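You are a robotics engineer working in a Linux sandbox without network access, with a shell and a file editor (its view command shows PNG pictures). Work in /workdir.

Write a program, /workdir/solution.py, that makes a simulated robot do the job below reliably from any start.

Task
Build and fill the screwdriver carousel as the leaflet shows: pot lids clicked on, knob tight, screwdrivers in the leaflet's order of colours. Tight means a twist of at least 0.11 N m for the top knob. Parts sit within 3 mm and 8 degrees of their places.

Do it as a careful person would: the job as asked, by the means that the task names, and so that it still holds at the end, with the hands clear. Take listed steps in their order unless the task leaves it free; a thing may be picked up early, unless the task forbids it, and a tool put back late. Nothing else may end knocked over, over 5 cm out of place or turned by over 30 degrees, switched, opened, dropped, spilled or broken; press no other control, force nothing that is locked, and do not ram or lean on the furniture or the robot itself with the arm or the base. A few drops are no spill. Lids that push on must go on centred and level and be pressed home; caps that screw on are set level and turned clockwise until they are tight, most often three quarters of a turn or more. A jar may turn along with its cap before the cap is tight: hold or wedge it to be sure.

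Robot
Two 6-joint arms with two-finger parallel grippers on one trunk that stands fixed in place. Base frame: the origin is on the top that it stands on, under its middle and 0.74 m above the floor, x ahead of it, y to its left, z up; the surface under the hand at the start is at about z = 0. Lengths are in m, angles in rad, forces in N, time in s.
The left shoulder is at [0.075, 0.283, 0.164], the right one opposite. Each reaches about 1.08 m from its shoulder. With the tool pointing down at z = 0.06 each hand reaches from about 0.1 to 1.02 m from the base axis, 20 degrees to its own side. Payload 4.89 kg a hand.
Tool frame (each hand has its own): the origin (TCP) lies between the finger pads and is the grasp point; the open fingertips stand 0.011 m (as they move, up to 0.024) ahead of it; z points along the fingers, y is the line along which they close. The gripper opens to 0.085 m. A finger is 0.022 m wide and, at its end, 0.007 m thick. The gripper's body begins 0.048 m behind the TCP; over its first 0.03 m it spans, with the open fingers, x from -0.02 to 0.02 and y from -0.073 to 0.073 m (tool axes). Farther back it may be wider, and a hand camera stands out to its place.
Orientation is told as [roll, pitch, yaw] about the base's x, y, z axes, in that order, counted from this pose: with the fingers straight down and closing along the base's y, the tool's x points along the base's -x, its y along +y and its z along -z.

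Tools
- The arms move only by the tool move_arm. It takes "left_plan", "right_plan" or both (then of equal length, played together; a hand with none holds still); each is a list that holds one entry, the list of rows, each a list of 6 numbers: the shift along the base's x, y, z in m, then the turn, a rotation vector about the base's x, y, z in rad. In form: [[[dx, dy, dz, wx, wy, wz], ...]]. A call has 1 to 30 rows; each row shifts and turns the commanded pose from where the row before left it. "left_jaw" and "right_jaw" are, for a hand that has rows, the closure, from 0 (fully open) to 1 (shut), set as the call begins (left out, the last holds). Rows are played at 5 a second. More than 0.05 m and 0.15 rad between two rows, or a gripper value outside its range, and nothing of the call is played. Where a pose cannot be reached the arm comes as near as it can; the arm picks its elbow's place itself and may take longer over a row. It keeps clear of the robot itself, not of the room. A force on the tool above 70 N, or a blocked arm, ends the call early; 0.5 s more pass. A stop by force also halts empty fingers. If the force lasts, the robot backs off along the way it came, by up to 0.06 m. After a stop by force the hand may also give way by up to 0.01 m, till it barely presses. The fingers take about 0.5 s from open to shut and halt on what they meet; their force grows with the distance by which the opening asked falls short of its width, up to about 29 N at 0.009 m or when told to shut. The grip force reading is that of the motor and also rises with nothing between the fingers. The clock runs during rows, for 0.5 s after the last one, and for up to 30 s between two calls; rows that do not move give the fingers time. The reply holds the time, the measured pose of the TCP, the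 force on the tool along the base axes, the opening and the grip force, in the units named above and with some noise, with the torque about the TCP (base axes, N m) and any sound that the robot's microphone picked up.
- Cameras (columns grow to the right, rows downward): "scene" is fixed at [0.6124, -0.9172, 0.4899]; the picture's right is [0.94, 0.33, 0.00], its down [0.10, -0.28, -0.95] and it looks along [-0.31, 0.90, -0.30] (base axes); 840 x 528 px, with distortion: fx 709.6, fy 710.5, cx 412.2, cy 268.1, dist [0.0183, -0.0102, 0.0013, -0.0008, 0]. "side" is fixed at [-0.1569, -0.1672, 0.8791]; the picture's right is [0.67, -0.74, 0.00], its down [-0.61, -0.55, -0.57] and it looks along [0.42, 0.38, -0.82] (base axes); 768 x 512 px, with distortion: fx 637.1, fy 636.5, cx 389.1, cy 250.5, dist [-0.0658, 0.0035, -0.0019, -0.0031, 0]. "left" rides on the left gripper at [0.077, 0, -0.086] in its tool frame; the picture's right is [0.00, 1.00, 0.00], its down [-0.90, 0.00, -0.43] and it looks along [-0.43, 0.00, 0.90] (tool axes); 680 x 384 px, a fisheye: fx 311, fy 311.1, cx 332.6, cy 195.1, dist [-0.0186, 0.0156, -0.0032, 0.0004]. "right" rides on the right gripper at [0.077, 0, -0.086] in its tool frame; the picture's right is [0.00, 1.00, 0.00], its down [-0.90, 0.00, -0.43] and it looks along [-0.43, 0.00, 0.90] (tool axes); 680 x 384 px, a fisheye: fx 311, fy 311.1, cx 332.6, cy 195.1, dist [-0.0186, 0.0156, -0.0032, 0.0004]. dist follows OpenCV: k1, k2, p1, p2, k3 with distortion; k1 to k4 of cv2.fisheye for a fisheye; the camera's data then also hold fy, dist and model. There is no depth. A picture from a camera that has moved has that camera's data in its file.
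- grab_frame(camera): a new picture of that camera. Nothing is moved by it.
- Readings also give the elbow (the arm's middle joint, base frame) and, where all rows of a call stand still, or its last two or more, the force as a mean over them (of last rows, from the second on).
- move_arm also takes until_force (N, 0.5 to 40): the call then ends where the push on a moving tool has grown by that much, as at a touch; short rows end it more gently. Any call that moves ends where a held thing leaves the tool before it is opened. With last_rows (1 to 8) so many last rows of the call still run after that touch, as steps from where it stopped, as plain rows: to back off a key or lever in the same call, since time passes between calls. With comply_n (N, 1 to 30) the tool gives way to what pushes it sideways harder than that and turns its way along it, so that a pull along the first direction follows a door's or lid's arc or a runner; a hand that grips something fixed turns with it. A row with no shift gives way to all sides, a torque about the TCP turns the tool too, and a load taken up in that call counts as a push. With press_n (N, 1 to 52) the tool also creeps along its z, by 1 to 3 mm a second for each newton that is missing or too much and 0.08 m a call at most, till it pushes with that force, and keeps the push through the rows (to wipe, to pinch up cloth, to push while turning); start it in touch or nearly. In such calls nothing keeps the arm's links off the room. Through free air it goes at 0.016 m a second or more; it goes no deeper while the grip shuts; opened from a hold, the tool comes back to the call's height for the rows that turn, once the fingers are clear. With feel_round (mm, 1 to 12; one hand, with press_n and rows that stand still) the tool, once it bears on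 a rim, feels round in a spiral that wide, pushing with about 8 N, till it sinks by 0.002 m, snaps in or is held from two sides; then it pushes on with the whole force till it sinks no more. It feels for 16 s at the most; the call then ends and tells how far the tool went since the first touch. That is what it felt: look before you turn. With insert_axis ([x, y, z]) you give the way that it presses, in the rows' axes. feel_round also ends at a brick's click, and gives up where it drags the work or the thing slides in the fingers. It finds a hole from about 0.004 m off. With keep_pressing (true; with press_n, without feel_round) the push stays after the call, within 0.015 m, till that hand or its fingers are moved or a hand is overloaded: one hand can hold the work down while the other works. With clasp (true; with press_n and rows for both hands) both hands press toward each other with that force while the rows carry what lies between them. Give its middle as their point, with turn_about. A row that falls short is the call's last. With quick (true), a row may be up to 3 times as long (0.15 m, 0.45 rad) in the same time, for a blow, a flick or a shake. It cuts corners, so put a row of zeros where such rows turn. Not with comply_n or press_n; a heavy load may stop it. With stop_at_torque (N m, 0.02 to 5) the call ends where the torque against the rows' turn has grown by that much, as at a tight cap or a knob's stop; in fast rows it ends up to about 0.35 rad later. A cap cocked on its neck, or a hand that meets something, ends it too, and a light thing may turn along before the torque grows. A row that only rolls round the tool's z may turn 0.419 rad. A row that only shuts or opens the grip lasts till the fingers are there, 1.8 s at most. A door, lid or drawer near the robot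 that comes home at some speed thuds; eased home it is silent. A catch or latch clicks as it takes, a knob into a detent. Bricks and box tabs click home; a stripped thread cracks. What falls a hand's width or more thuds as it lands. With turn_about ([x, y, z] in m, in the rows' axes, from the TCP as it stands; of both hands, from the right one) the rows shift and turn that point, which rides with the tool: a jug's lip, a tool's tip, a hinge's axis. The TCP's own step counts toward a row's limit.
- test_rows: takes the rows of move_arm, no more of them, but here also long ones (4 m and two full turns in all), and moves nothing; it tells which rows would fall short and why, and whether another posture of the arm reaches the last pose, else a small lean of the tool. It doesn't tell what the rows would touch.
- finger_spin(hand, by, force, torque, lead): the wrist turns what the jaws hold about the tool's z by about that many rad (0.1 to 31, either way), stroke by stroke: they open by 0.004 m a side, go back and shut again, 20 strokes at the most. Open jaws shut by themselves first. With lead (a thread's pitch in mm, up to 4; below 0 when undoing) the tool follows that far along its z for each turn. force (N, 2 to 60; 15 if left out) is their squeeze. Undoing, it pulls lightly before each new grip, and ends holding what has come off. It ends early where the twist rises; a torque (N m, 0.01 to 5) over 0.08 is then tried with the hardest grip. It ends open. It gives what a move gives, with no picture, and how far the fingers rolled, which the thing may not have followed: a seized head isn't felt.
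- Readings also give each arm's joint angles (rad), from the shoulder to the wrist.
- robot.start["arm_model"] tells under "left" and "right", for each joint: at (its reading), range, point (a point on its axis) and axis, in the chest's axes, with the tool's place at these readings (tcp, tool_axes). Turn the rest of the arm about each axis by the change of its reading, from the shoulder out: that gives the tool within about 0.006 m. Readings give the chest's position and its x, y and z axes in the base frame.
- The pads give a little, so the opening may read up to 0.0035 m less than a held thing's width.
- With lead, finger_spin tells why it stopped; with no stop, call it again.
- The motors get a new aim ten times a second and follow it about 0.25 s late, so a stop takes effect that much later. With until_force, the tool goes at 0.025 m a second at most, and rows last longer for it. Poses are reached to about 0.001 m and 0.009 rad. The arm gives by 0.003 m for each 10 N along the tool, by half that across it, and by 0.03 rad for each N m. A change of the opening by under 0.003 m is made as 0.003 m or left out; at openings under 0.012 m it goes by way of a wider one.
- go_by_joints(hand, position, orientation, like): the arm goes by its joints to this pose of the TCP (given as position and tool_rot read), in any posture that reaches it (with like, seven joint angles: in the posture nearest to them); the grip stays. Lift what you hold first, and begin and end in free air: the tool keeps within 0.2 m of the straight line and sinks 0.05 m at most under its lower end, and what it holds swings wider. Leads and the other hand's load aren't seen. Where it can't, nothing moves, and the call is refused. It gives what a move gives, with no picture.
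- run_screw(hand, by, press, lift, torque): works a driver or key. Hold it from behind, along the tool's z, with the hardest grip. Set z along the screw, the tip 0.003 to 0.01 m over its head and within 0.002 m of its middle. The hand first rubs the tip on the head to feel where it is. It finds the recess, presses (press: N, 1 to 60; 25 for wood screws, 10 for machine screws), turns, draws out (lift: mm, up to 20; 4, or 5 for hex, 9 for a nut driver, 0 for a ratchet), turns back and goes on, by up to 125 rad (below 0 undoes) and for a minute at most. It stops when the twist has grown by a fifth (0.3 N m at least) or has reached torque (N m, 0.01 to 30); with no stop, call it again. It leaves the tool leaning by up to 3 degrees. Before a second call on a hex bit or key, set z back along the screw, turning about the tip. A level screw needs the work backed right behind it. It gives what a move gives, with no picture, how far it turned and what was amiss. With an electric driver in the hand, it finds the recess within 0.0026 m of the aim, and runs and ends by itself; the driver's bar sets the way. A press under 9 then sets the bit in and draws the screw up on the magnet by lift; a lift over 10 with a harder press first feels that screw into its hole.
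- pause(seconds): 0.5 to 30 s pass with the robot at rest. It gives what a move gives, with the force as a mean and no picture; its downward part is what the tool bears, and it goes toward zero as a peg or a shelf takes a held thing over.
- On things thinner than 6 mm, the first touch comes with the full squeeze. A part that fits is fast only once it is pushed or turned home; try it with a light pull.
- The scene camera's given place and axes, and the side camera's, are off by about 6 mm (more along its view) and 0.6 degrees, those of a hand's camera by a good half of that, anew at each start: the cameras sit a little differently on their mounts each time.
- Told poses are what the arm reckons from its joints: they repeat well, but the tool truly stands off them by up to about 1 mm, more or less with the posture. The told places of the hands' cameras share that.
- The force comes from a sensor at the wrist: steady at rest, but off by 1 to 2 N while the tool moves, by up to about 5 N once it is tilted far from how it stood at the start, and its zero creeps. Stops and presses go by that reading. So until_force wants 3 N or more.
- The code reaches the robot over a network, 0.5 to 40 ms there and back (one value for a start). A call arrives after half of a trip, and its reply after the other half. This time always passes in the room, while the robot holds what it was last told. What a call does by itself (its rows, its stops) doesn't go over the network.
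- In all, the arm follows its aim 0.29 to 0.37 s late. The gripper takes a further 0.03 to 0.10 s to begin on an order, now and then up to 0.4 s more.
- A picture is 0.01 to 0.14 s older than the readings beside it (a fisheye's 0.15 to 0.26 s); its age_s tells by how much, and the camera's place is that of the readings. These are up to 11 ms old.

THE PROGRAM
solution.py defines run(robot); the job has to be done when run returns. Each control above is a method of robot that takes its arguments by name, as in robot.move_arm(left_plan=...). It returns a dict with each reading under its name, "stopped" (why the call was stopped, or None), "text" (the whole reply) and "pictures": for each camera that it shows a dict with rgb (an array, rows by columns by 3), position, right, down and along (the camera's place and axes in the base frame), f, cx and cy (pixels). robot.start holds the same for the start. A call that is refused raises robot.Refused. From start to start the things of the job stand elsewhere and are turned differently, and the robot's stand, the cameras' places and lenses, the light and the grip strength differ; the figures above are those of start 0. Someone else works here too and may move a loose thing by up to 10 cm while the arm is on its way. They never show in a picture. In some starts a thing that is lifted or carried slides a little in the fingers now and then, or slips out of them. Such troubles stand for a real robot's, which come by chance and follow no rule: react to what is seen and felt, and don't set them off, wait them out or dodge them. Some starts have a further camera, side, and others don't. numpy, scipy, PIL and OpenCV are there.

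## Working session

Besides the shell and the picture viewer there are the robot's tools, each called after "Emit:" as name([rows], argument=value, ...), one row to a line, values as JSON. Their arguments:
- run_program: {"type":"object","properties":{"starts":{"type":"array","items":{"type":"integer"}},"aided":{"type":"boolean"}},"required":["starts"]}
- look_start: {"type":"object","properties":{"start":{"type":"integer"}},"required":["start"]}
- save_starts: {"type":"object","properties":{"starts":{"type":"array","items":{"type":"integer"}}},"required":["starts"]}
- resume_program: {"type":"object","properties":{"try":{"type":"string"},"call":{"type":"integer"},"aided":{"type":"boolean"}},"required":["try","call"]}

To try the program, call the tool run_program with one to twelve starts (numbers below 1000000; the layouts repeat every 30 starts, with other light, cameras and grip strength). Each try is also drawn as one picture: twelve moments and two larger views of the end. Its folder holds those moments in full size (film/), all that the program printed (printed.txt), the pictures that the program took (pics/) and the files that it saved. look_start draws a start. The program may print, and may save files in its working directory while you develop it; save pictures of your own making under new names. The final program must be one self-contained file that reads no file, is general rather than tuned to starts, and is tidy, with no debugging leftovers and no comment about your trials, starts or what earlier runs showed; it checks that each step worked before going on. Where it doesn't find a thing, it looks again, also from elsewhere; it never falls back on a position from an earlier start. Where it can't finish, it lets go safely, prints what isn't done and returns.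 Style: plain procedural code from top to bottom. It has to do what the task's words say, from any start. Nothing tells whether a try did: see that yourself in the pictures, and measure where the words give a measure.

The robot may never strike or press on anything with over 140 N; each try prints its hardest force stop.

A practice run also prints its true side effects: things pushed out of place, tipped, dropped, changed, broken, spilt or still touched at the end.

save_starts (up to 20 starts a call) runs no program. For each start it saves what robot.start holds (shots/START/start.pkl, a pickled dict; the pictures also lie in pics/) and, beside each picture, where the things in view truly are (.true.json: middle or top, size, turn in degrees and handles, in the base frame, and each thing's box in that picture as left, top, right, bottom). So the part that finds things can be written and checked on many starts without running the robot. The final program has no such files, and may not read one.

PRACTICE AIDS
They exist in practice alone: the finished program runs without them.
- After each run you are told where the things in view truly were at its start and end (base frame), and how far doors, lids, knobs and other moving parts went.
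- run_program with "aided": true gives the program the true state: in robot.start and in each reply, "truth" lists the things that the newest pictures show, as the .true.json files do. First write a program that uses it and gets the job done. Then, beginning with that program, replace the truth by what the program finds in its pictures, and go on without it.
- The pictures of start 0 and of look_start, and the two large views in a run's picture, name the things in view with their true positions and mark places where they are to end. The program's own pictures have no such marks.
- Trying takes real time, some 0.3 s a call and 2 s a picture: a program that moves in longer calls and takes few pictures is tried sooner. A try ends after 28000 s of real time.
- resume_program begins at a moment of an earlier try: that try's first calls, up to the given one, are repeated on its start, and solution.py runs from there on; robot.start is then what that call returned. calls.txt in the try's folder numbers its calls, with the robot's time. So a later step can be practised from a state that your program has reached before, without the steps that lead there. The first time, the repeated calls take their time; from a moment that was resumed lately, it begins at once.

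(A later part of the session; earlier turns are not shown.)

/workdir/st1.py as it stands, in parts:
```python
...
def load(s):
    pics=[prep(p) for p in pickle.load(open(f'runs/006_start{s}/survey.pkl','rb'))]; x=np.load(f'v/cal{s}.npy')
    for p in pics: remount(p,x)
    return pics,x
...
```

View /workdir/v/a.png

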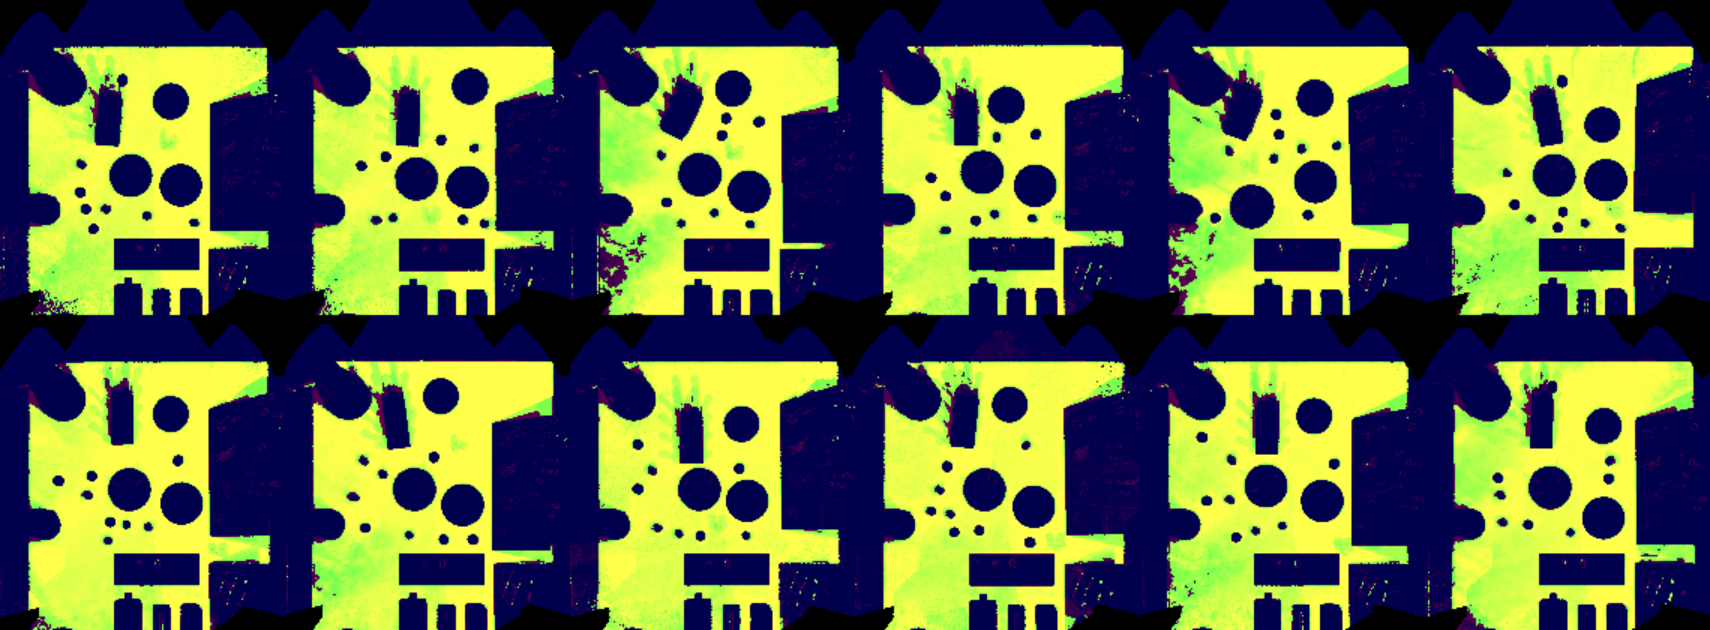

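```bash
cd /workdir; ls; cat xlib.py; echo ------; cat vis0.py
```

```text
cal0.npy
cal0.py
fit0.py
geo.py
kin.py
lg.sh
m1.py
pics
runs
sheet.py
shots
solution.py
src
st1.py
st2.py
st3.py
st4.py
start0
t1.py
v
vis0.py
xlib.py
import numpy as np, cv2, pickle, time
from scipy.spatial.transform import Rotation as Rot
np.set_printoptions(precision=4,suppress=True,linewidth=170)
R0=np.diag([-1.,1,-1])
S={}
LOG=open('log.txt','a')
def log(*a): print(*a,file=LOG,flush=True)
def Rof(rpy): return Rot.from_euler('xyz',rpy).as_matrix()@R0
def pose(h='right'): return np.array(S['r'][h+'_position']),Rof(S['r'][h+'_tool_rot'])
def extra(r): return [l for l in r['text'].split('\n') if not l.startswith(('left_','right_','chest','t:','right joints allow','stopped in','stops so far'))]
def show(tag=''):
    r=S['r']; h='right'; log(tag,'t',r['t'],np.round(np.array(r[h+'_position'])*1e3,1),np.round(np.degrees(r[h+'_tool_rot']),1),'F',r[h+'_contact_force'],'T',r[h+'_wrist_torque'],'w',r[h+'_width'],r[h+'_grip_force'],(r['stopped'] or '')[:300].replace('the force on the tool changed by as much as was asked','TOUCH'),extra(r) or '')
def init(robot):
    S['robot']=robot; S['r']=robot.start; S['cmd']=pose()
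def call(name,tag='',**kw):
    S['r']=getattr(S['robot'],name)(**kw); show(name+' '+tag); S['cmd']=pose(); return S['r']
def go(p,R=None,jaw=None,step=0.04,still=1,tag='',**kw):
    p0,Ra=S['cmd']
    Rb=Ra if R is None else R
    p=np.array(p,float)
    d=p-p0; w=Rot.from_matrix(Rb@Ra.T).as_rotvec()
    n=int(max(1,np.ceil(np.linalg.norm(d)/step),np.ceil(np.linalg.norm(w)/0.14)))
    rows=[list(map(float,np.r_[d/n,w/n]))]*n+[[0.]*6]*still
    while rows:
        a={'right_plan':[rows[:30]]}; rows=rows[30:]
        if jaw is not None: a['right_jaw']=float(jaw)
        S['r']=S['robot'].move_arm(**a,**kw)
        if S['r']['stopped']: break
    S['cmd']=(p,Rb)
    if S['r']['stopped'] or kw: S['cmd']=(pose()[0],Rb)
    show('go %s %s %s'%(tag,np.round(p*1e3,1),kw or ''))
    return S['r']
def rel(d,**kw): return go(S['cmd'][0]+np.array(d),**kw)
def jaw(w,n=2):
    S['r']=S['robot'].move_arm(right_plan=[[[0.]*6]*n],right_jaw=float(np.clip(1-w/0.085,0,1))); show('jaw %.4f'%w)
def J(w): return float(np.clip(1-w/0.085,0,1))
def snap(c,name=None):
    r=S['robot'].grab_frame(camera=c)
    p=r['pictures'][c]
    if name: pickle.dump(p,open(name+'.pkl','wb')); cv2.imwrite(name+'.png',p['rgb'][:,:,::-1])
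    return p
def fk(h,q):
    m=S['robot'].start['arm_model'][h]
    T=np.eye(4)
    for i in range(7):
        p=np.array(m['point'][i]);a=np.array(m['axis'][i])
        if not a.any(): continue
        R=Rot.from_rotvec(a/np.linalg.norm(a)*(q[i]-m['at'][i])).as_matrix()
        A=np.eye(4);A[:3,:3]=R;A[:3,3]=p-R@p
        T=T@A
    return T[:3,:3]@np.array(m['tcp'])+T[:3,3]+[0,0,0.164], T[:3,:3]@np.array(m['tool_axes']).T
def joints(h,q1):
    q0=np.array(S['r'][h+'_joint angles']); q1=np.array(q1,float)
    n=int(np.ceil(np.abs(q1-q0).max()/0.06))
    P=[fk(h,q0+(q1-q0)*t) for t in np.linspace(0,1,n+1)]
    rows=[list(map(float,np.r_[b[0]-a[0],Rot.from_matrix(b[1]@a[1].T).as_rotvec()])) for a,b in zip(P,P[1:])]
    while rows:
        S['r']=S['robot'].move_arm(**{h+'_plan':[rows[:30]]}); rows=rows[30:]
def park():
    joints('left',[0,0,0,0.4,0.4,np.pi/2,0])
    joints('left',[1.2,0,0,0.3,0.3,np.pi/2,0])
def lean(az,tilt):
    return Rot.from_euler('z',az,degrees=True).as_matrix()@Rot.from_euler('y',-tilt,degrees=True).as_matrix()@R0
def tip(w): return 0.011+0.05715*(np.sqrt(1-(w/0.1143-0.092)**2)-0.759)
def turn(az,tilt=0,p=None):
    a0=np.degrees(S['r']['right_tool_rot'][2]); a0=(a0+125)%360-125
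    p0=S['cmd'][0]; p=p0 if p is None else np.array(p)
    n=int(abs(az-a0)//120)+1
    for k in range(1,n+1): go(p0+(p-p0)*k/n,lean(a0+(az-a0)*k/n,tilt),still=0)
def settle(p,R,tol=0.0003,n=8):
    for i in range(n):
        q,Q=pose(); d=np.array(p)-q; w=Rot.from_matrix(R@Q.T).as_rotvec()
        log('  settle',i,np.round(d*1e3,2),np.round(np.degrees(w),2))
        if np.linalg.norm(d[:2])<tol and np.linalg.norm(w[:2])<0.005: break
        g=1 if np.linalg.norm(d)>0.001 else 0.7
        S['r']=S['robot'].move_arm(right_plan=[[list(map(float,np.r_[d,w]*g)),[0.]*6]])
    S['cmd']=(np.array(p,float),R)
------
import numpy as np, cv2, pickle, json
from scipy.spatial.transform import Rotation
from scipy.optimize import least_squares
np.set_printoptions(precision=2,suppress=True,linewidth=170)
MM=.001
DOWN=np.diag([-1.,1,-1])
def prep(raw,width=0.085):
    u,_,v=np.linalg.svd(np.array([raw['right'],raw['down'],raw['along']],float))
    pic=dict(raw,told=(np.array(raw['position'],float),u@v))
    remount(pic,np.zeros(6))
    rgb=cv2.GaussianBlur(raw['rgb'].astype(np.float32),(0,0),0.7)
    rows,cols=np.indices(rgb.shape[:2])
    clear=(np.hypot(cols-raw['cx'],rows-raw['cy'])<1.03*raw['f']).astype(np.uint8)
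    clear[:2]=clear[-2:]=0
    cam=dict(raw,eye=np.array([.077,0,-.086]),axes=np.array([[0,1,0],[-.902,0,-.431],[-.431,0,.902]]))
    h=width/2; tip=0.011+0.05715*(np.sqrt(1-(width/0.1143-0.092)**2)-0.759)
    for s in (-1,1):
        for box in ([(.013,h-.003,tip+.004),(.013,h+.016,tip+.004),(.013,h-.003,tip-.04),(.013,h+.016,tip-.04)],
                    [(.021,h-.003,tip-.032),(.021,h+.026,tip-.032),(.021,.075,-.05),(.021,.075,-.07),(.021,.004,-.05)]):
            P=np.array([(x*k,y*s,z) for x,y,z in box for k in (-1,1)])
            cv2.fillConvexPoly(clear,cv2.convexHull(project(cam,P).astype(np.int32)),0)
    clear[365:]=0
    pic['clear']=clear
    pic['img']=rgb
    g=np.stack(np.meshgrid(np.arange(.08,.52,.01),np.arange(-.1,.5,.01),[0]),-1).reshape(-1,3)
    c,ok=sample(pic,project(pic,g))
    pic['table']=np.median(c[ok],0)
    pic['img']=rgb/pic['table'].astype(np.float32)
    return pic
def remount(pic,m):
    eye,axes=pic['told']
    pic['eye']=eye+m[:3]@axes; pic['axes']=Rotation.from_rotvec(m[3:6]).as_matrix().T@axes
def project(pic,P):
    q=(np.asarray(P)-pic['eye'])@pic['axes'].T
    r=np.hypot(q[...,0],q[...,1])+1e-12; t=np.arctan2(r,q[...,2]); k=pic['dist']; s=t*t
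    d=t*(1+s*(k[0]+s*(k[1]+s*(k[2]+s*k[3]))))/r
    return np.stack([pic['f']*d*q[...,0]+pic['cx'],pic['fy']*d*q[...,1]+pic['cy']],-1)
def sample(pic,uv):
    m=uv.reshape(-1,uv.shape[-2],2).astype(np.float32)
    c=cv2.remap(pic['img'],m,None,cv2.INTER_LINEAR); ok=cv2.remap(pic['clear'],m,None,cv2.INTER_NEAREST)>0
    return c.reshape(uv.shape[:-1]+(3,)),ok.reshape(uv.shape[:-1])
def trace(pic,base,rims,reach,axes=np.eye(3)):
    out=[]
    for rim in rims:
        n=int(np.clip(rim[0][0]*1.5,28,90)); a=np.arange(n)*2*np.pi/n
        d=np.c_[np.cos(a),np.sin(a),0*a]
        L=np.array([(r*d+[0,0,z])*MM for r,z in rim])
        uv=project(pic,base+L@axes.T)
        t=np.roll(uv[0],1,0)-np.roll(uv[0],-1,0); nr=np.c_[t[:,1],-t[:,0]]; nr/=np.linalg.norm(nr,axis=1)[:,None]
        nr*=np.sign(((uv[0]-uv[0].mean(0))*nr).sum())
        k=(uv*nr).sum(2).argmax(0); i=np.arange(n); L=L[k,i]; uv=uv[k,i]
        s=np.arange(-reach-1.5,reach+1.6,.5)
        c,ok=sample(pic,uv[:,None]+s[:,None]*nr[:,None])
        g=np.linalg.norm(c[:,4:]-c[:,:-4],axis=2); s=s[2:-2]
        j=g[:,1:-1].argmax(1)+1; lo,mid,hi=g[i,j-1],g[i,j],g[i,j+1]
        off=s[j]+.25*np.clip((lo-hi)/(lo-2*mid+hi-1e-9),-1,1)
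        keep=ok.all(1)&(mid>.15)&(mid>=lo)&(mid>=hi)
        out.append((L[keep],(uv+off[:,None]*nr)[keep],nr[keep]))
    return [np.concatenate(x) for x in zip(*out)]
RIMS={'foot':[[(70,10),(70,1),(68.5,12)]],'turntable':[[(68,4),(68,0)]],'disc':[[(58,8),(58,0)]]}
def calibrate(pics,where,verbose=False):
    names=list(where); x=np.r_[np.zeros(7),np.ravel([where[n][:2] for n in names])]
    w=np.r_[[1/.004]*3,[1/.007]*3,1/.001,[0]*(2*len(names))]*1.0
    for reach in (8,5,3,2,2):
        obs=[]
        for p in pics:
            remount(p,x)
            for k,n in enumerate(names):
                b=np.r_[x[7+2*k:9+2*k],x[6]]
                if np.linalg.norm(p['eye'][:2]-b[:2])>.22: continue
                L,uv,nr=trace(p,b,RIMS[n],reach)
                if len(L)>10: obs.append((p,k,L,uv,nr))
        def res(y):
            for p in pics: remount(p,y)
            return np.concatenate([((project(p,np.r_[y[7+2*k:9+2*k],y[6]]+L)-uv)*nr).sum(1) for p,k,L,uv,nr in obs]+[y*w])
        f=least_squares(res,x,loss='cauchy',f_scale=reach/5,x_scale=1e-3,max_nfev=10); x=f.x
    for p in pics: remount(p,x)
    return x,np.median(np.abs(f.fun))
def truth(s):
    T={}
    for c in ('scene','side','left','right'):
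        try: th=json.load(open(f'shots/{s%30}/pics/000_{c}.true.json'))['things']
        except FileNotFoundError: continue
        for t in th:
            l=T.setdefault(t['name'],[])
            if not any(np.allclose(t['centre'],u['centre']) for u in l): l.append(t)
    return T
if __name__=='__main__':
    import time
    for s in range(12):
        t0=time.time()
        pics=[prep(p) for p in pickle.load(open(f'runs/006_start{s}/survey.pkl','rb'))]; T=truth(s)
        W={k:np.array(T[n][0]['centre'][:2]) for k,n in (('foot','carousel foot'),('turntable','lower turntable'),('disc','holder disc'))}
        x,r=calibrate(pics,W)
        print(s,x[:3]*1e3,np.degrees(x[3:6]),'z %.1f res %.2f'%(x[6]*1e3,r),(x[7:]-np.ravel(list(W.values())))*1e3,'t%.1f'%(time.time()-t0),pics[1]['table'].round(),pics[4]['table'].round())
        np.save(f'v/cal{s}.npy',x)
    cv2.imwrite('v/a.png',(pics[1]['rgb'][:,:,::-1]*(0.5+0.5*pics[1]['clear'][...,None])+60*(1-pics[1]['clear'][...,None])).astype(np.uint8))
    print({k for s in range(30) for k in truth(s)}, [truth(s)['carousel foot'][0]['foot_top_z'][0] for s in range(30)])
```

```bash
cd /workdir; cat st1.py; echo ------; cat st2.py; echo ------; cat st4.py; echo -----; cat sheet.py; cat lg.sh
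```

```text
from vis0 import *
import warnings; warnings.simplefilter('ignore')
def load(s):
    pics=[prep(p) for p in pickle.load(open(f'runs/006_start{s}/survey.pkl','rb'))]; x=np.load(f'v/cal{s}.npy')
    for p in pics: remount(p,x)
    return pics,x
def top(pics,c,z,half,res):
    a=np.arange(-half,half+res/2,res); X,Y=np.meshgrid(c[0]+a,c[1]+a); P=np.stack([X,Y,0*X+z],-1)
    L=[]
    for p in pics:
        v,ok=sample(p,project(p,P)); d=P-p['eye']
        ok&=np.hypot(d[...,0],d[...,1])<-0.8*d[...,2]
        v[~ok]=np.nan; L.append(v)
    return np.nanmedian(L,0),np.isfinite(np.array(L)[...,0]).sum(0)
if __name__=='__main__':
  rows=[]; C={}
  for s in range(12):
    pics,x=load(s); T=truth(s); row=[]
    for n,z in [('thrust bearing',9),('screw pot',24),('column',49)]+[(c+' screwdriver',114) for c in 'red orange yellow green teal blue purple pink'.split()]+[('carousel foot',12),('lower turntable',4),('holder disc',8)]:
        for t in T[n]:
            big=n[-4:] in('foot','able','disc')
            im,k=top(pics,t['centre'],z*MM+x[6],.08 if big else .025,.002 if big else .000625)
            row.append(im); r=np.hypot(*(np.indices(im.shape[:2])-40))*(2 if big else .625)
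            zones={'thrust bearing':[(0,3),(8,14)],'screw pot':[(0,7),(10.5,12.5)],'column':[(0,3),(6.5,9.5)]}.get(n,[(25,55)] if big else [(0,4)])
            for zn in zones: C.setdefault((n,zn),[]).append(np.nanmedian(im[(r>=zn[0])&(r<zn[1])],0))
    rows.append(np.hstack((row+[row[0]*0]*3)[:16]))
  cv2.imwrite('v/a.png',cv2.resize(np.clip(np.nan_to_num(np.vstack(rows))*120,0,255).astype(np.uint8)[:,:,::-1],None,fx=1.3,fy=1.3))
  for k,v in C.items(): print(k,np.nanmedian(v,0),np.nanmin(v,0),np.nanmax(v,0))
------
from st1 import *
import time,sys
PAINT={'bare':(38,13,.10,.31,.55,1.8),'grey':(0,999,-1,.14,.9,9),'dark':(0,999,-1,9,-1,.68),'slate':(0,999,-1,.2,-1,.8),
 'brass':(42,9,.4,.74,.5,9),'red':(3,11,.55,9,.4,9),'orange':(24,8,.67,9,.55,9),'yellow':(48,9,.66,9,.6,9),'green':(125,32,.38,9,.3,9),
 'teal':(180,20,.42,9,.35,9),'blue':(226,22,.35,9,.35,9),'purple':(276,22,.35,9,.35,9),'pink':(336,19,.3,.56,.65,9)}
COL='green yellow orange red pink purple blue teal'.split()
SIGNS={'foot':[(12,15,66,'slate',1),(6,76,84,'slate',0)],
 'turntable':[(4,20,65,'blue',1),(2,73,81,'blue',0)],
 'disc':[(8,18,38,'grey',1),(8,51,56,'grey',1),(4,64,72,'bare',1)],
 'bearing':[(9,8,15,'brass',1),(9,0,3.5,'dark',1),(4,22,26,'bare',1)],
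 'lid':[(9,5,13,'yellow',1),(9,0,5,'yellow',1),(4,20,24,'bare',1)],
 'knob':[(17,0,11,'dark',1),(3,0,11,'dark',1),(9,22,26,'bare',1)],
 'pot':[(24,0,8,'dark',1),(24,10.5,13,'grey',1),(12,23,27,'bare',1)],
 'column':[(49,0,3.5,'dark',1),(49,6.5,10,'grey',1),(49,13,16,'dark',0),(24,0,6,'dark',0),(0,24,30,'bare',1)]}
for c in COL: SIGNS[c]=[(114,0,6,c,1),(84,0,4,c,1),(56,0,4,c,1),(114,10,14,c,0)]
def likeness(pic,name):
    if name not in pic:
        hue,span,s0,s1,v0,v1=PAINT[name]
        h,s,v=cv2.split(cv2.cvtColor(pic['img']/np.float32([.91,.98,1.11]),cv2.COLOR_RGB2HSV))
        m=np.minimum.reduce([(span-abs((h-hue+180)%360-180))/6,(s-s0)/.06,(s1-s)/.06,(v-v0)/.15,(v1-v)/.15])
        pic[name]=np.clip(m+.5,0,1)
    return pic[name]
def evidence(pic,kind,xs,ys,z0):
    res=(xs[1]-xs[0])/MM; X,Y=np.meshgrid(xs,ys); score=np.ones(X.shape,np.float32)
    for z,r0,r1,paint,want in SIGNS[kind]:
        P=np.stack([X,Y,0*X+z0+z*MM],-1)
        uv=project(pic,P).astype(np.float32)
        n=int(r1/res); r=np.hypot(*(np.indices((2*n+1,2*n+1))-n))*res; k=((r>=r0)&(r<=r1)).astype(np.float32); k/=k.sum()
        ok=cv2.remap(pic['clear'],uv,None,cv2.INTER_NEAREST).astype(np.float32)
        v=cv2.remap(likeness(pic,paint),uv,None,cv2.INTER_LINEAR)
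        v=v if want else 1-v
        seen=cv2.filter2D(ok,-1,k)
        score*=np.clip((cv2.filter2D(v*ok,-1,k)/np.maximum(seen,.7)-.2)/.75,0,1)
    return score
def scan(pics,kind,xs,ys,z0):
    E=np.sort([evidence(p,kind,xs,ys,z0) for p in pics],0)
    return E[-3:].mean(0)
def peaks(E,xs,ys,n,gap):
    E=E.copy(); out=[]; X,Y=np.meshgrid(xs,ys)
    for _ in range(n):
        i=np.unravel_index(E.argmax(),E.shape); out.append((float(E[i]),np.array([X[i],Y[i]]))); E[np.hypot(X-X[i],Y-Y[i])<gap]=0
    return out
NAME={'foot':'carousel foot','turntable':'lower turntable','disc':'holder disc','bearing':'thrust bearing','pot':'screw pot','column':'column'}
if __name__=='__main__':
  for s in map(int,sys.argv[1:]):
    pics,x=load(s); T=truth(s); t0=time.time(); o=[]
    for kind in SIGNS:
        big=kind in('foot','turntable','disc'); res=.004 if big else .0015
        xs,ys=np.arange(0,.64,res),np.arange(-.2,.62,res)
        n=3 if kind in('pot','lid') else 1
        pk=peaks(scan(pics,kind,xs,ys,x[6]),xs,ys,n+1,.07 if big else .02)
        tr=T.get(NAME.get(kind,kind+' screwdriver'),[])
        err=max(min(np.linalg.norm(p-t['centre'][:2]) for t in tr) for v,p in pk[:n])*1e3 if tr else 0
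        o.append('%s %d/%d%s'%(kind[:4],pk[n-1][0]*100,pk[n][0]*100,' E%.0f'%err if err>3 else ''))
    print(s,' '.join(o),'%.0fs'%(time.time()-t0),flush=True)
------
from st2 import *
def U(a): a=np.radians(a); return np.stack([np.cos(a),np.sin(a),0*a],-1)
def turn_of(pic,c,orbit,radii,fold,cap):
    t=np.arange(0,360,.5); ring=U(np.arange(0,360,10.)); mid=c+orbit*MM*U(t)[:,None]; e=0
    for r in radii:
        a,ok=sample(pic,project(pic,mid+(r-.7)*MM*ring)); b,ok2=sample(pic,project(pic,mid+(r+.7)*MM*ring))
        e=e+(np.minimum(np.linalg.norm(a-b,axis=2),cap)*(ok&ok2)).mean(1)
    e=e.reshape(fold,-1).sum(0); return t[e.argmax()],e.max()/np.median(e)
maps=[]
PAINT['floor']=(38,11,.145,.33,.5,1.8)
for s in range(12):
    pics,x=load(s); T=truth(s); o=[]
    for n,z,orb,rad,fold,off,cap in (('lower turntable',8,44,(14.7,17.2),3,30,.15),('holder disc',8,45,(4.5,),8,0,.3)):
        t=T[n][0]; p=min(pics,key=lambda p:np.linalg.norm(project(p,t['centre'])-[333,130]))
        k=1 if fold==3 else 2
        a,q=turn_of(p,np.r_[x[7+2*k:9+2*k],x[6]+z*MM],orb,rad,fold,cap); w=360/fold
        o.append('%.1f q%.2f'%((a-t['yaw']-off+w/2)%w-w/2,q))
    print(s,o,end='; ')
    X,Y=np.meshgrid(np.arange(-.15,.8,.005),np.arange(-.35,.7,.005)); P=np.stack([X,Y,0*X],-1); V=[];N=0
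    for p in pics:
        uv=project(p,P).astype(np.float32); d=P-p['eye']
        ok=(cv2.remap(p['clear'],uv,None,cv2.INTER_NEAREST)>0)&(np.hypot(d[...,0],d[...,1])<-1.5*d[...,2])
        V.append(cv2.remap(likeness(p,'floor'),uv,None,cv2.INTER_LINEAR)*ok); N=N+ok
    m=np.sum(V,0)/np.maximum(N,1)
    maps.append(np.dstack([(N>0)*.3,m>.4,m])[::-1])
im=np.vstack([np.hstack(maps[i:i+6]) for i in (0,6)]); cv2.imwrite('v/a.png',cv2.resize((im*255).astype(np.uint8),None,fx=1.5,fy=1.5))
-----
import sys, cv2, numpy as np
def sheet(paths, out, cols=3, w=660, labels=None):
    ims=[]
    for i,p in enumerate(paths):
        im=cv2.imread(p) if isinstance(p,str) else p
        if im is None: im=np.zeros((384,680,3),np.uint8)
        im=cv2.resize(im,(w,int(im.shape[0]*w/im.shape[1])),interpolation=cv2.INTER_AREA if w<im.shape[1] else cv2.INTER_CUBIC)
        t=labels[i] if labels else (p[-28:] if isinstance(p,str) else str(i))
        cv2.putText(im,t,(4,14),0,0.5,(0,255,255),1)
        ims.append(im)
    h=max(i.shape[0] for i in ims)
    ims=[np.pad(i,((0,h-i.shape[0]),(0,0),(0,0))) for i in ims]
    while len(ims)%cols: ims.append(np.zeros_like(ims[0]))
    cv2.imwrite(out,np.vstack([np.hstack(ims[i:i+cols]) for i in range(0,len(ims),cols)]))
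if __name__=='__main__':
    sheet(sys.argv[4:],sys.argv[1],int(sys.argv[2]),int(sys.argv[3]))
grep -v "^go .* F \[-\?[01]\.., -\?[01]\.., -\?[01]\..\].*[0-9]  $" $1/log.txt | grep -v "^jaw 0.0[1-9]" | sed 's/; the commanded.*//; s/ T \[[^]]*\]//; s/\(part z 0\.....\)[0-9]*/\1/' | cut -c1-260
```

```bash
cd /workdir; ls src runs; cat t1.py; echo; cat kin.py | head -80; cat fit0.py
```

```text
runs:
003_start0
004_start0
005_start1
006_start0
006_start1
006_start10
006_start11
006_start2
006_start3
006_start4
006_start5
006_start6
006_start7
006_start8
006_start9
007_start0
008_start0
009_start0
010_start0
011_start0
012_start0
013_start0

src:
def U(a): return np.array([np.cos(np.radians(a)),np.sin(np.radians(a)),0])
def goc(p,R=None,**kw):
    S['cmd']=pose(); return go(p,R,**kw)
def run(robot):
    init(robot)
    F=np.array([.284,.1114,0])
    goc(F+[0,0,.147],lean(60,0)); jaw(0,3)
    for k in range(8):
        r=call('move_arm',right_plan=[[[0,0,0,0,0,-.04],[0.]*6,[0.]*6]])
    for k in range(3):
        r=call('move_arm',right_plan=[[[0,0,0,0,0,-.03]]*8],stop_at_torque=0.15,press_n=10)
    jaw(.04); goc(F+[0,0,.26],jaw=J(.024))
    SD=dict(green=((.1955,.356),140),yellow=((.229,.2262),-175),orange=((.189,.272),-130),red=((.236,.3105),-85))
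    for n,(P,a) in SD.items():
        P=np.array([*P,0])
        turn(85,0,P+[0,0,.24]); goc(P+[0,0,.155],still=2,jaw=J(.024)); snap('right',n+'0')
        goc(P+[0,0,.112],step=.015); jaw(0); rel([0,0,.06],step=.015); rel([0,0,.125]); snap('right',n+'1')
        Q=F+.045*U(a); az=(a+90)%180-20 if 0 else (a+90+20)%180-20
        turn(az,0,Q+[0,0,.295]); goc(Q+[0,0,.216],lean(az,0),still=2); snap('right',n+'2')
        goc(Q+[0,0,.16],until_force=4,step=.005); snap('right',n+'3')
        jaw(.024); snap('right',n+'4'); rel([0,0,.07])
    snap('scene','end')

import numpy as np, pickle
from scipy.spatial.transform import Rotation as Rot
def fk(m,q):
    T=np.eye(4); pts=[];axs=[]
    for i in range(7):
        p=np.array(m['point'][i]);a=np.array(m['axis'][i])
        pts.append(T[:3,:3]@p+T[:3,3]); axs.append(T[:3,:3]@a)
        if not a.any(): continue
        R=Rot.from_rotvec(a/np.linalg.norm(a)*(q[i]-m['at'][i])).as_matrix()
        A=np.eye(4);A[:3,:3]=R;A[:3,3]=p-R@p
        T=T@A
    return T[:3,:3]@np.array(m['tcp'])+T[:3,3], T[:3,:3]@np.array(m['tool_axes']).T, np.array(pts),np.array(axs)
if __name__=='__main__':
    np.set_printoptions(precision=4,suppress=True)
    for s in (0,4,22):
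      st=pickle.load(open(f'shots/{s}/start.pkl','rb'))
      for h in ('left','right'):
        p,R,pts,axs=fk(st['arm_model'][h],[0,0,0,np.pi/2,np.pi/2,np.pi/2,0])
        print(s,h,p,R.round(3).tolist()); 
        if s==0: print(np.c_[pts,axs])
from geo import *
from scipy.spatial.transform import Rotation as Rot
from scipy.optimize import least_squares
from scipy.ndimage import map_coordinates
np.set_printoptions(precision=2,suppress=True,linewidth=160)
def corrected(p,c):
    A=np.array([p['right'],p['down'],p['along']]); U,_,V=np.linalg.svd(A); A=U@V
    B=Rot.from_rotvec(c[3:6]).as_matrix().T@A
    return dict(p,position=p['position']+c[:3]@A,right=B[0],down=B[1],along=B[2])
def feats(p):
    if 'F' not in p:
        im=cv2.GaussianBlur(p['rgb'].astype(np.float32),(0,0),0.8)
        r,g,b=im[...,0],im[...,1],im[...,2]
        p['F']={'blue':b-r,'yellow':(r+g)/2-b,'dark':-im.mean(2),'light':im.mean(2)}
    return p['F']
def ring(p,c,r,z,side,n=72):
    a=np.arange(n)*2*np.pi/n; d=np.c_[np.cos(a),np.sin(a),0*a]
    P=np.array([c[0],c[1],z])+r*d
    v=p['position']-P; f=(v*d).sum(1)/np.linalg.norm(v,axis=1)
    k={'all':f>-9,'far':f<0.0,'near':f>0.0}[side]
    return d[k]
def measure(p,P,d,feat,search):
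    uv=project(p,P); t=project(p,P+1e-4*np.cross([0,0,1],d))-uv
    n=np.c_[t[:,1],-t[:,0]]; n/=np.linalg.norm(n,axis=1)[:,None]
    n*=np.sign(((project(p,P+1e-4*d)-uv)*n).sum(1))[:,None]
    s=np.arange(-search-1,search+1.01,0.5)
    q=uv[:,None]+s[None,:,None]*n[:,None]
    pr=map_coordinates(feats(p)[feat],[q[...,1],q[...,0]],order=1,mode='nearest')
    g=pr[:,:-2]-pr[:,2:]; k=np.clip(g.argmax(1),1,g.shape[1]-2); i=np.arange(len(k))
    a,b,c=g[i,k-1],g[i,k],g[i,k+1]
    off=s[k+1]+0.5*np.clip(0.5*(a-c)/(a-2*b+c-1e-9),-1,1)
    ok=(b>6)&(b>=a)&(b>=c)&(uv[:,0]>40)&(uv[:,0]<630)&(uv[:,1]>5)&(uv[:,1]<378)&~((uv[:,1]>225)&(np.abs(uv[:,0]-335)>95))
    return ok,uv+off[:,None]*n,n
```

View /workdir/start0/pics/000_side.png

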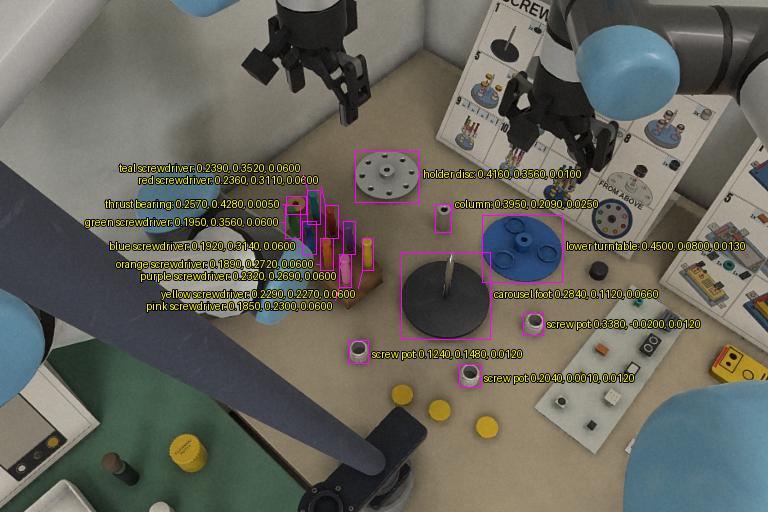

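View /workdir/start0/pics/000_scene.png

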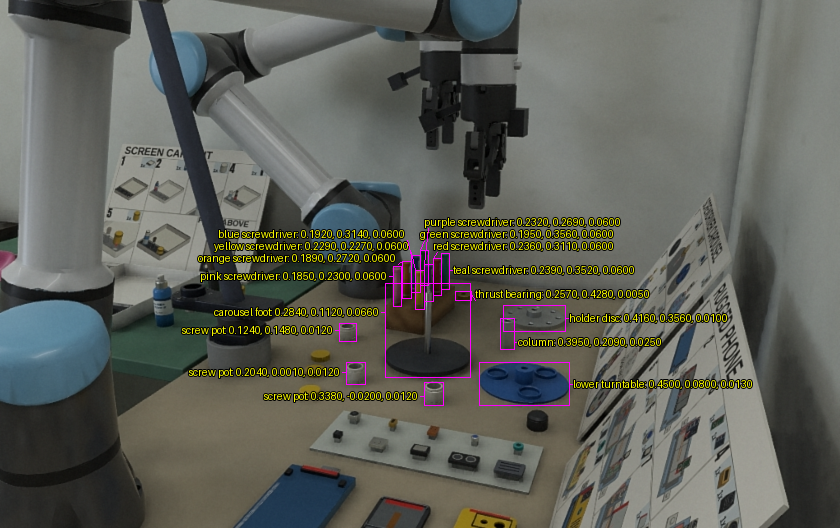

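```bash
cd /workdir; ls runs/006_start0 runs/011_start0; cat runs/006_start0/log.txt | cut -c1-200 | head -30; python3 - <<'E'
import pickle,numpy as np
np.set_printoptions(precision=3,suppress=True)
for p in pickle.load(open('runs/006_start0/survey.pkl','rb')): print(np.array(p['position']),np.array(p['along']),np.array(p['right']),p['age_s'] if 'age_s' in p else '', list(p.keys()))
s=pickle.load(open('shots/0/start.pkl','rb')); print(s.keys()); print(s['arm_model']['right'])
E
```

```text
runs/006_start0:
calls.txt
film
film.png
pics
printed.txt
solution.py
survey.pkl

runs/011_start0:
calls.txt
cola.pkl
cola.png
colb.pkl
colb.png
disca.pkl
disca.png
discb.pkl
discb.png
film
film.png
ka.pkl
ka.png
kb.pkl
kb.png
l0b.pkl
l0b.png
l0c.pkl
l0c.png
l0d.pkl
l0d.png
l1b.pkl
l1b.png
l1c.pkl
l1c.png
l1d.pkl
l1d.png
l2b.pkl
l2b.png
l2c.pkl
l2c.png
l2d.pkl
l2d.png
log.txt
p0a.pkl
p0a.png
p1a.pkl
p1a.png
p2a.pkl
p2a.png
pe.pkl
pe.png
pics
printed.txt
solution.py
tt.pkl
tt.png
[ 0.439 -0.125  0.367] [ 0.003  0.302 -0.953] [-1.     0.005 -0.002] 0.21 ['position', 'right', 'down', 'along', 'f', 'cx', 'cy', 'fy', 'dist', 'model', 'age_s', 'rgb']
[0.419 0.036 0.367] [ 0.001  0.299 -0.954] [-1.    -0.004 -0.002] 0.183 ['position', 'right', 'down', 'along', 'f', 'cx', 'cy', 'fy', 'dist', 'model', 'age_s', 'rgb']
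[0.399 0.183 0.356] [-0.002  0.429 -0.903] [-1.    -0.002  0.001] 0.199 ['position', 'right', 'down', 'along', 'f', 'cx', 'cy', 'fy', 'dist', 'model', 'age_s', 'rgb']
[0.3   0.272 0.345] [-0.002  0.553 -0.833] [-1.    -0.002  0.001] 0.181 ['position', 'right', 'down', 'along', 'f', 'cx', 'cy', 'fy', 'dist', 'model', 'age_s', 'rgb']
[0.199 0.182 0.357] [ 0.003  0.431 -0.902] [-1.    -0.001 -0.003] 0.187 ['position', 'right', 'down', 'along', 'f', 'cx', 'cy', 'fy', 'dist', 'model', 'age_s', 'rgb']
[0.18  0.036 0.367] [ 0.     0.303 -0.953] [-1.    -0.001 -0.001] 0.203 ['position', 'right', 'down', 'along', 'f', 'cx', 'cy', 'fy', 'dist', 'model', 'age_s', 'rgb']
[ 0.199 -0.124  0.366] [ 0.001  0.299 -0.954] [-1.    -0.001 -0.002] 0.209 ['position', 'right', 'down', 'along', 'f', 'cx', 'cy', 'fy', 'dist', 'model', 'age_s', 'rgb']
[0.297 0.046 0.357] [-0.431  0.017 -0.902] [-0.042 -0.999  0.001] 0.196 ['position', 'right', 'down', 'along', 'f', 'cx', 'cy', 'fy', 'dist', 'model', 'age_s', 'rgb']
[0.302 0.121 0.357] [ 0.428  0.004 -0.904] [-0.     1.     0.004] 0.199 ['position', 'right', 'down', 'along', 'f', 'cx', 'cy', 'fy', 'dist', 'model', 'age_s', 'rgb']
dict_keys(['stopped', 'text', 't', 'left_position', 'left_tool_rot', 'left_contact_force', 'left_wrist_torque', 'left_width', 'left_grip_force', 'left_joint angles', 'left_elbow', 'right_position', 'right_tool_rot', 'right_contact_force', 'right_wrist_torque', 'right_width', 'right_grip_force', 'right_joint angles', 'right_elbow', 'chest position', 'chest axes', 'pictures', 'arm_model'])
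{'at': [0.73618, 0.16581, 0.0, 1.52664, 1.69402, 1.5708, 0.7367], 'range': [[-2.96706, 2.96706], [-1.65806, 1.95477], [0.0, 0.0], [0.03491, 2.86234], [-1.15192, 4.76475], [-2.96706, 2.96706], [-3.05433, 3.05433]], 'point': [[0.06, -0.42, 0.0], [-0.0327, -0.3177, 0.0], [-0.0327, -0.3177, 0.0], [0.1073, -0.3677, 0.4192], [0.3956, -0.1064, 0.3716], [0.3104, -0.0123, 0.3716], [0.3846, 0.0549, 0.2718]], 'axis': [[0.0, 0.0, 1.0], [-0.6714, 0.7411, 0.0], [0.0, 0.0, 0.0], [-0.6714, 0.7411, 0.0], [0.6714, -0.7411, 0.0], [-0.7411, -0.6714, -0.0016], [0.0012, 0.001, -1.0]], 'slides': [False, False, False, False, False, False, False], 'tcp': [0.3848, 0.0551, 0.1297], 'tool_axes': [[-1.0, 0.0006, -0.0012], [0.0006, 1.0, 0.001], [0.0012, 0.001, -1.0]]}cat: runs/006_start0/log.txt: No such file or directory
```

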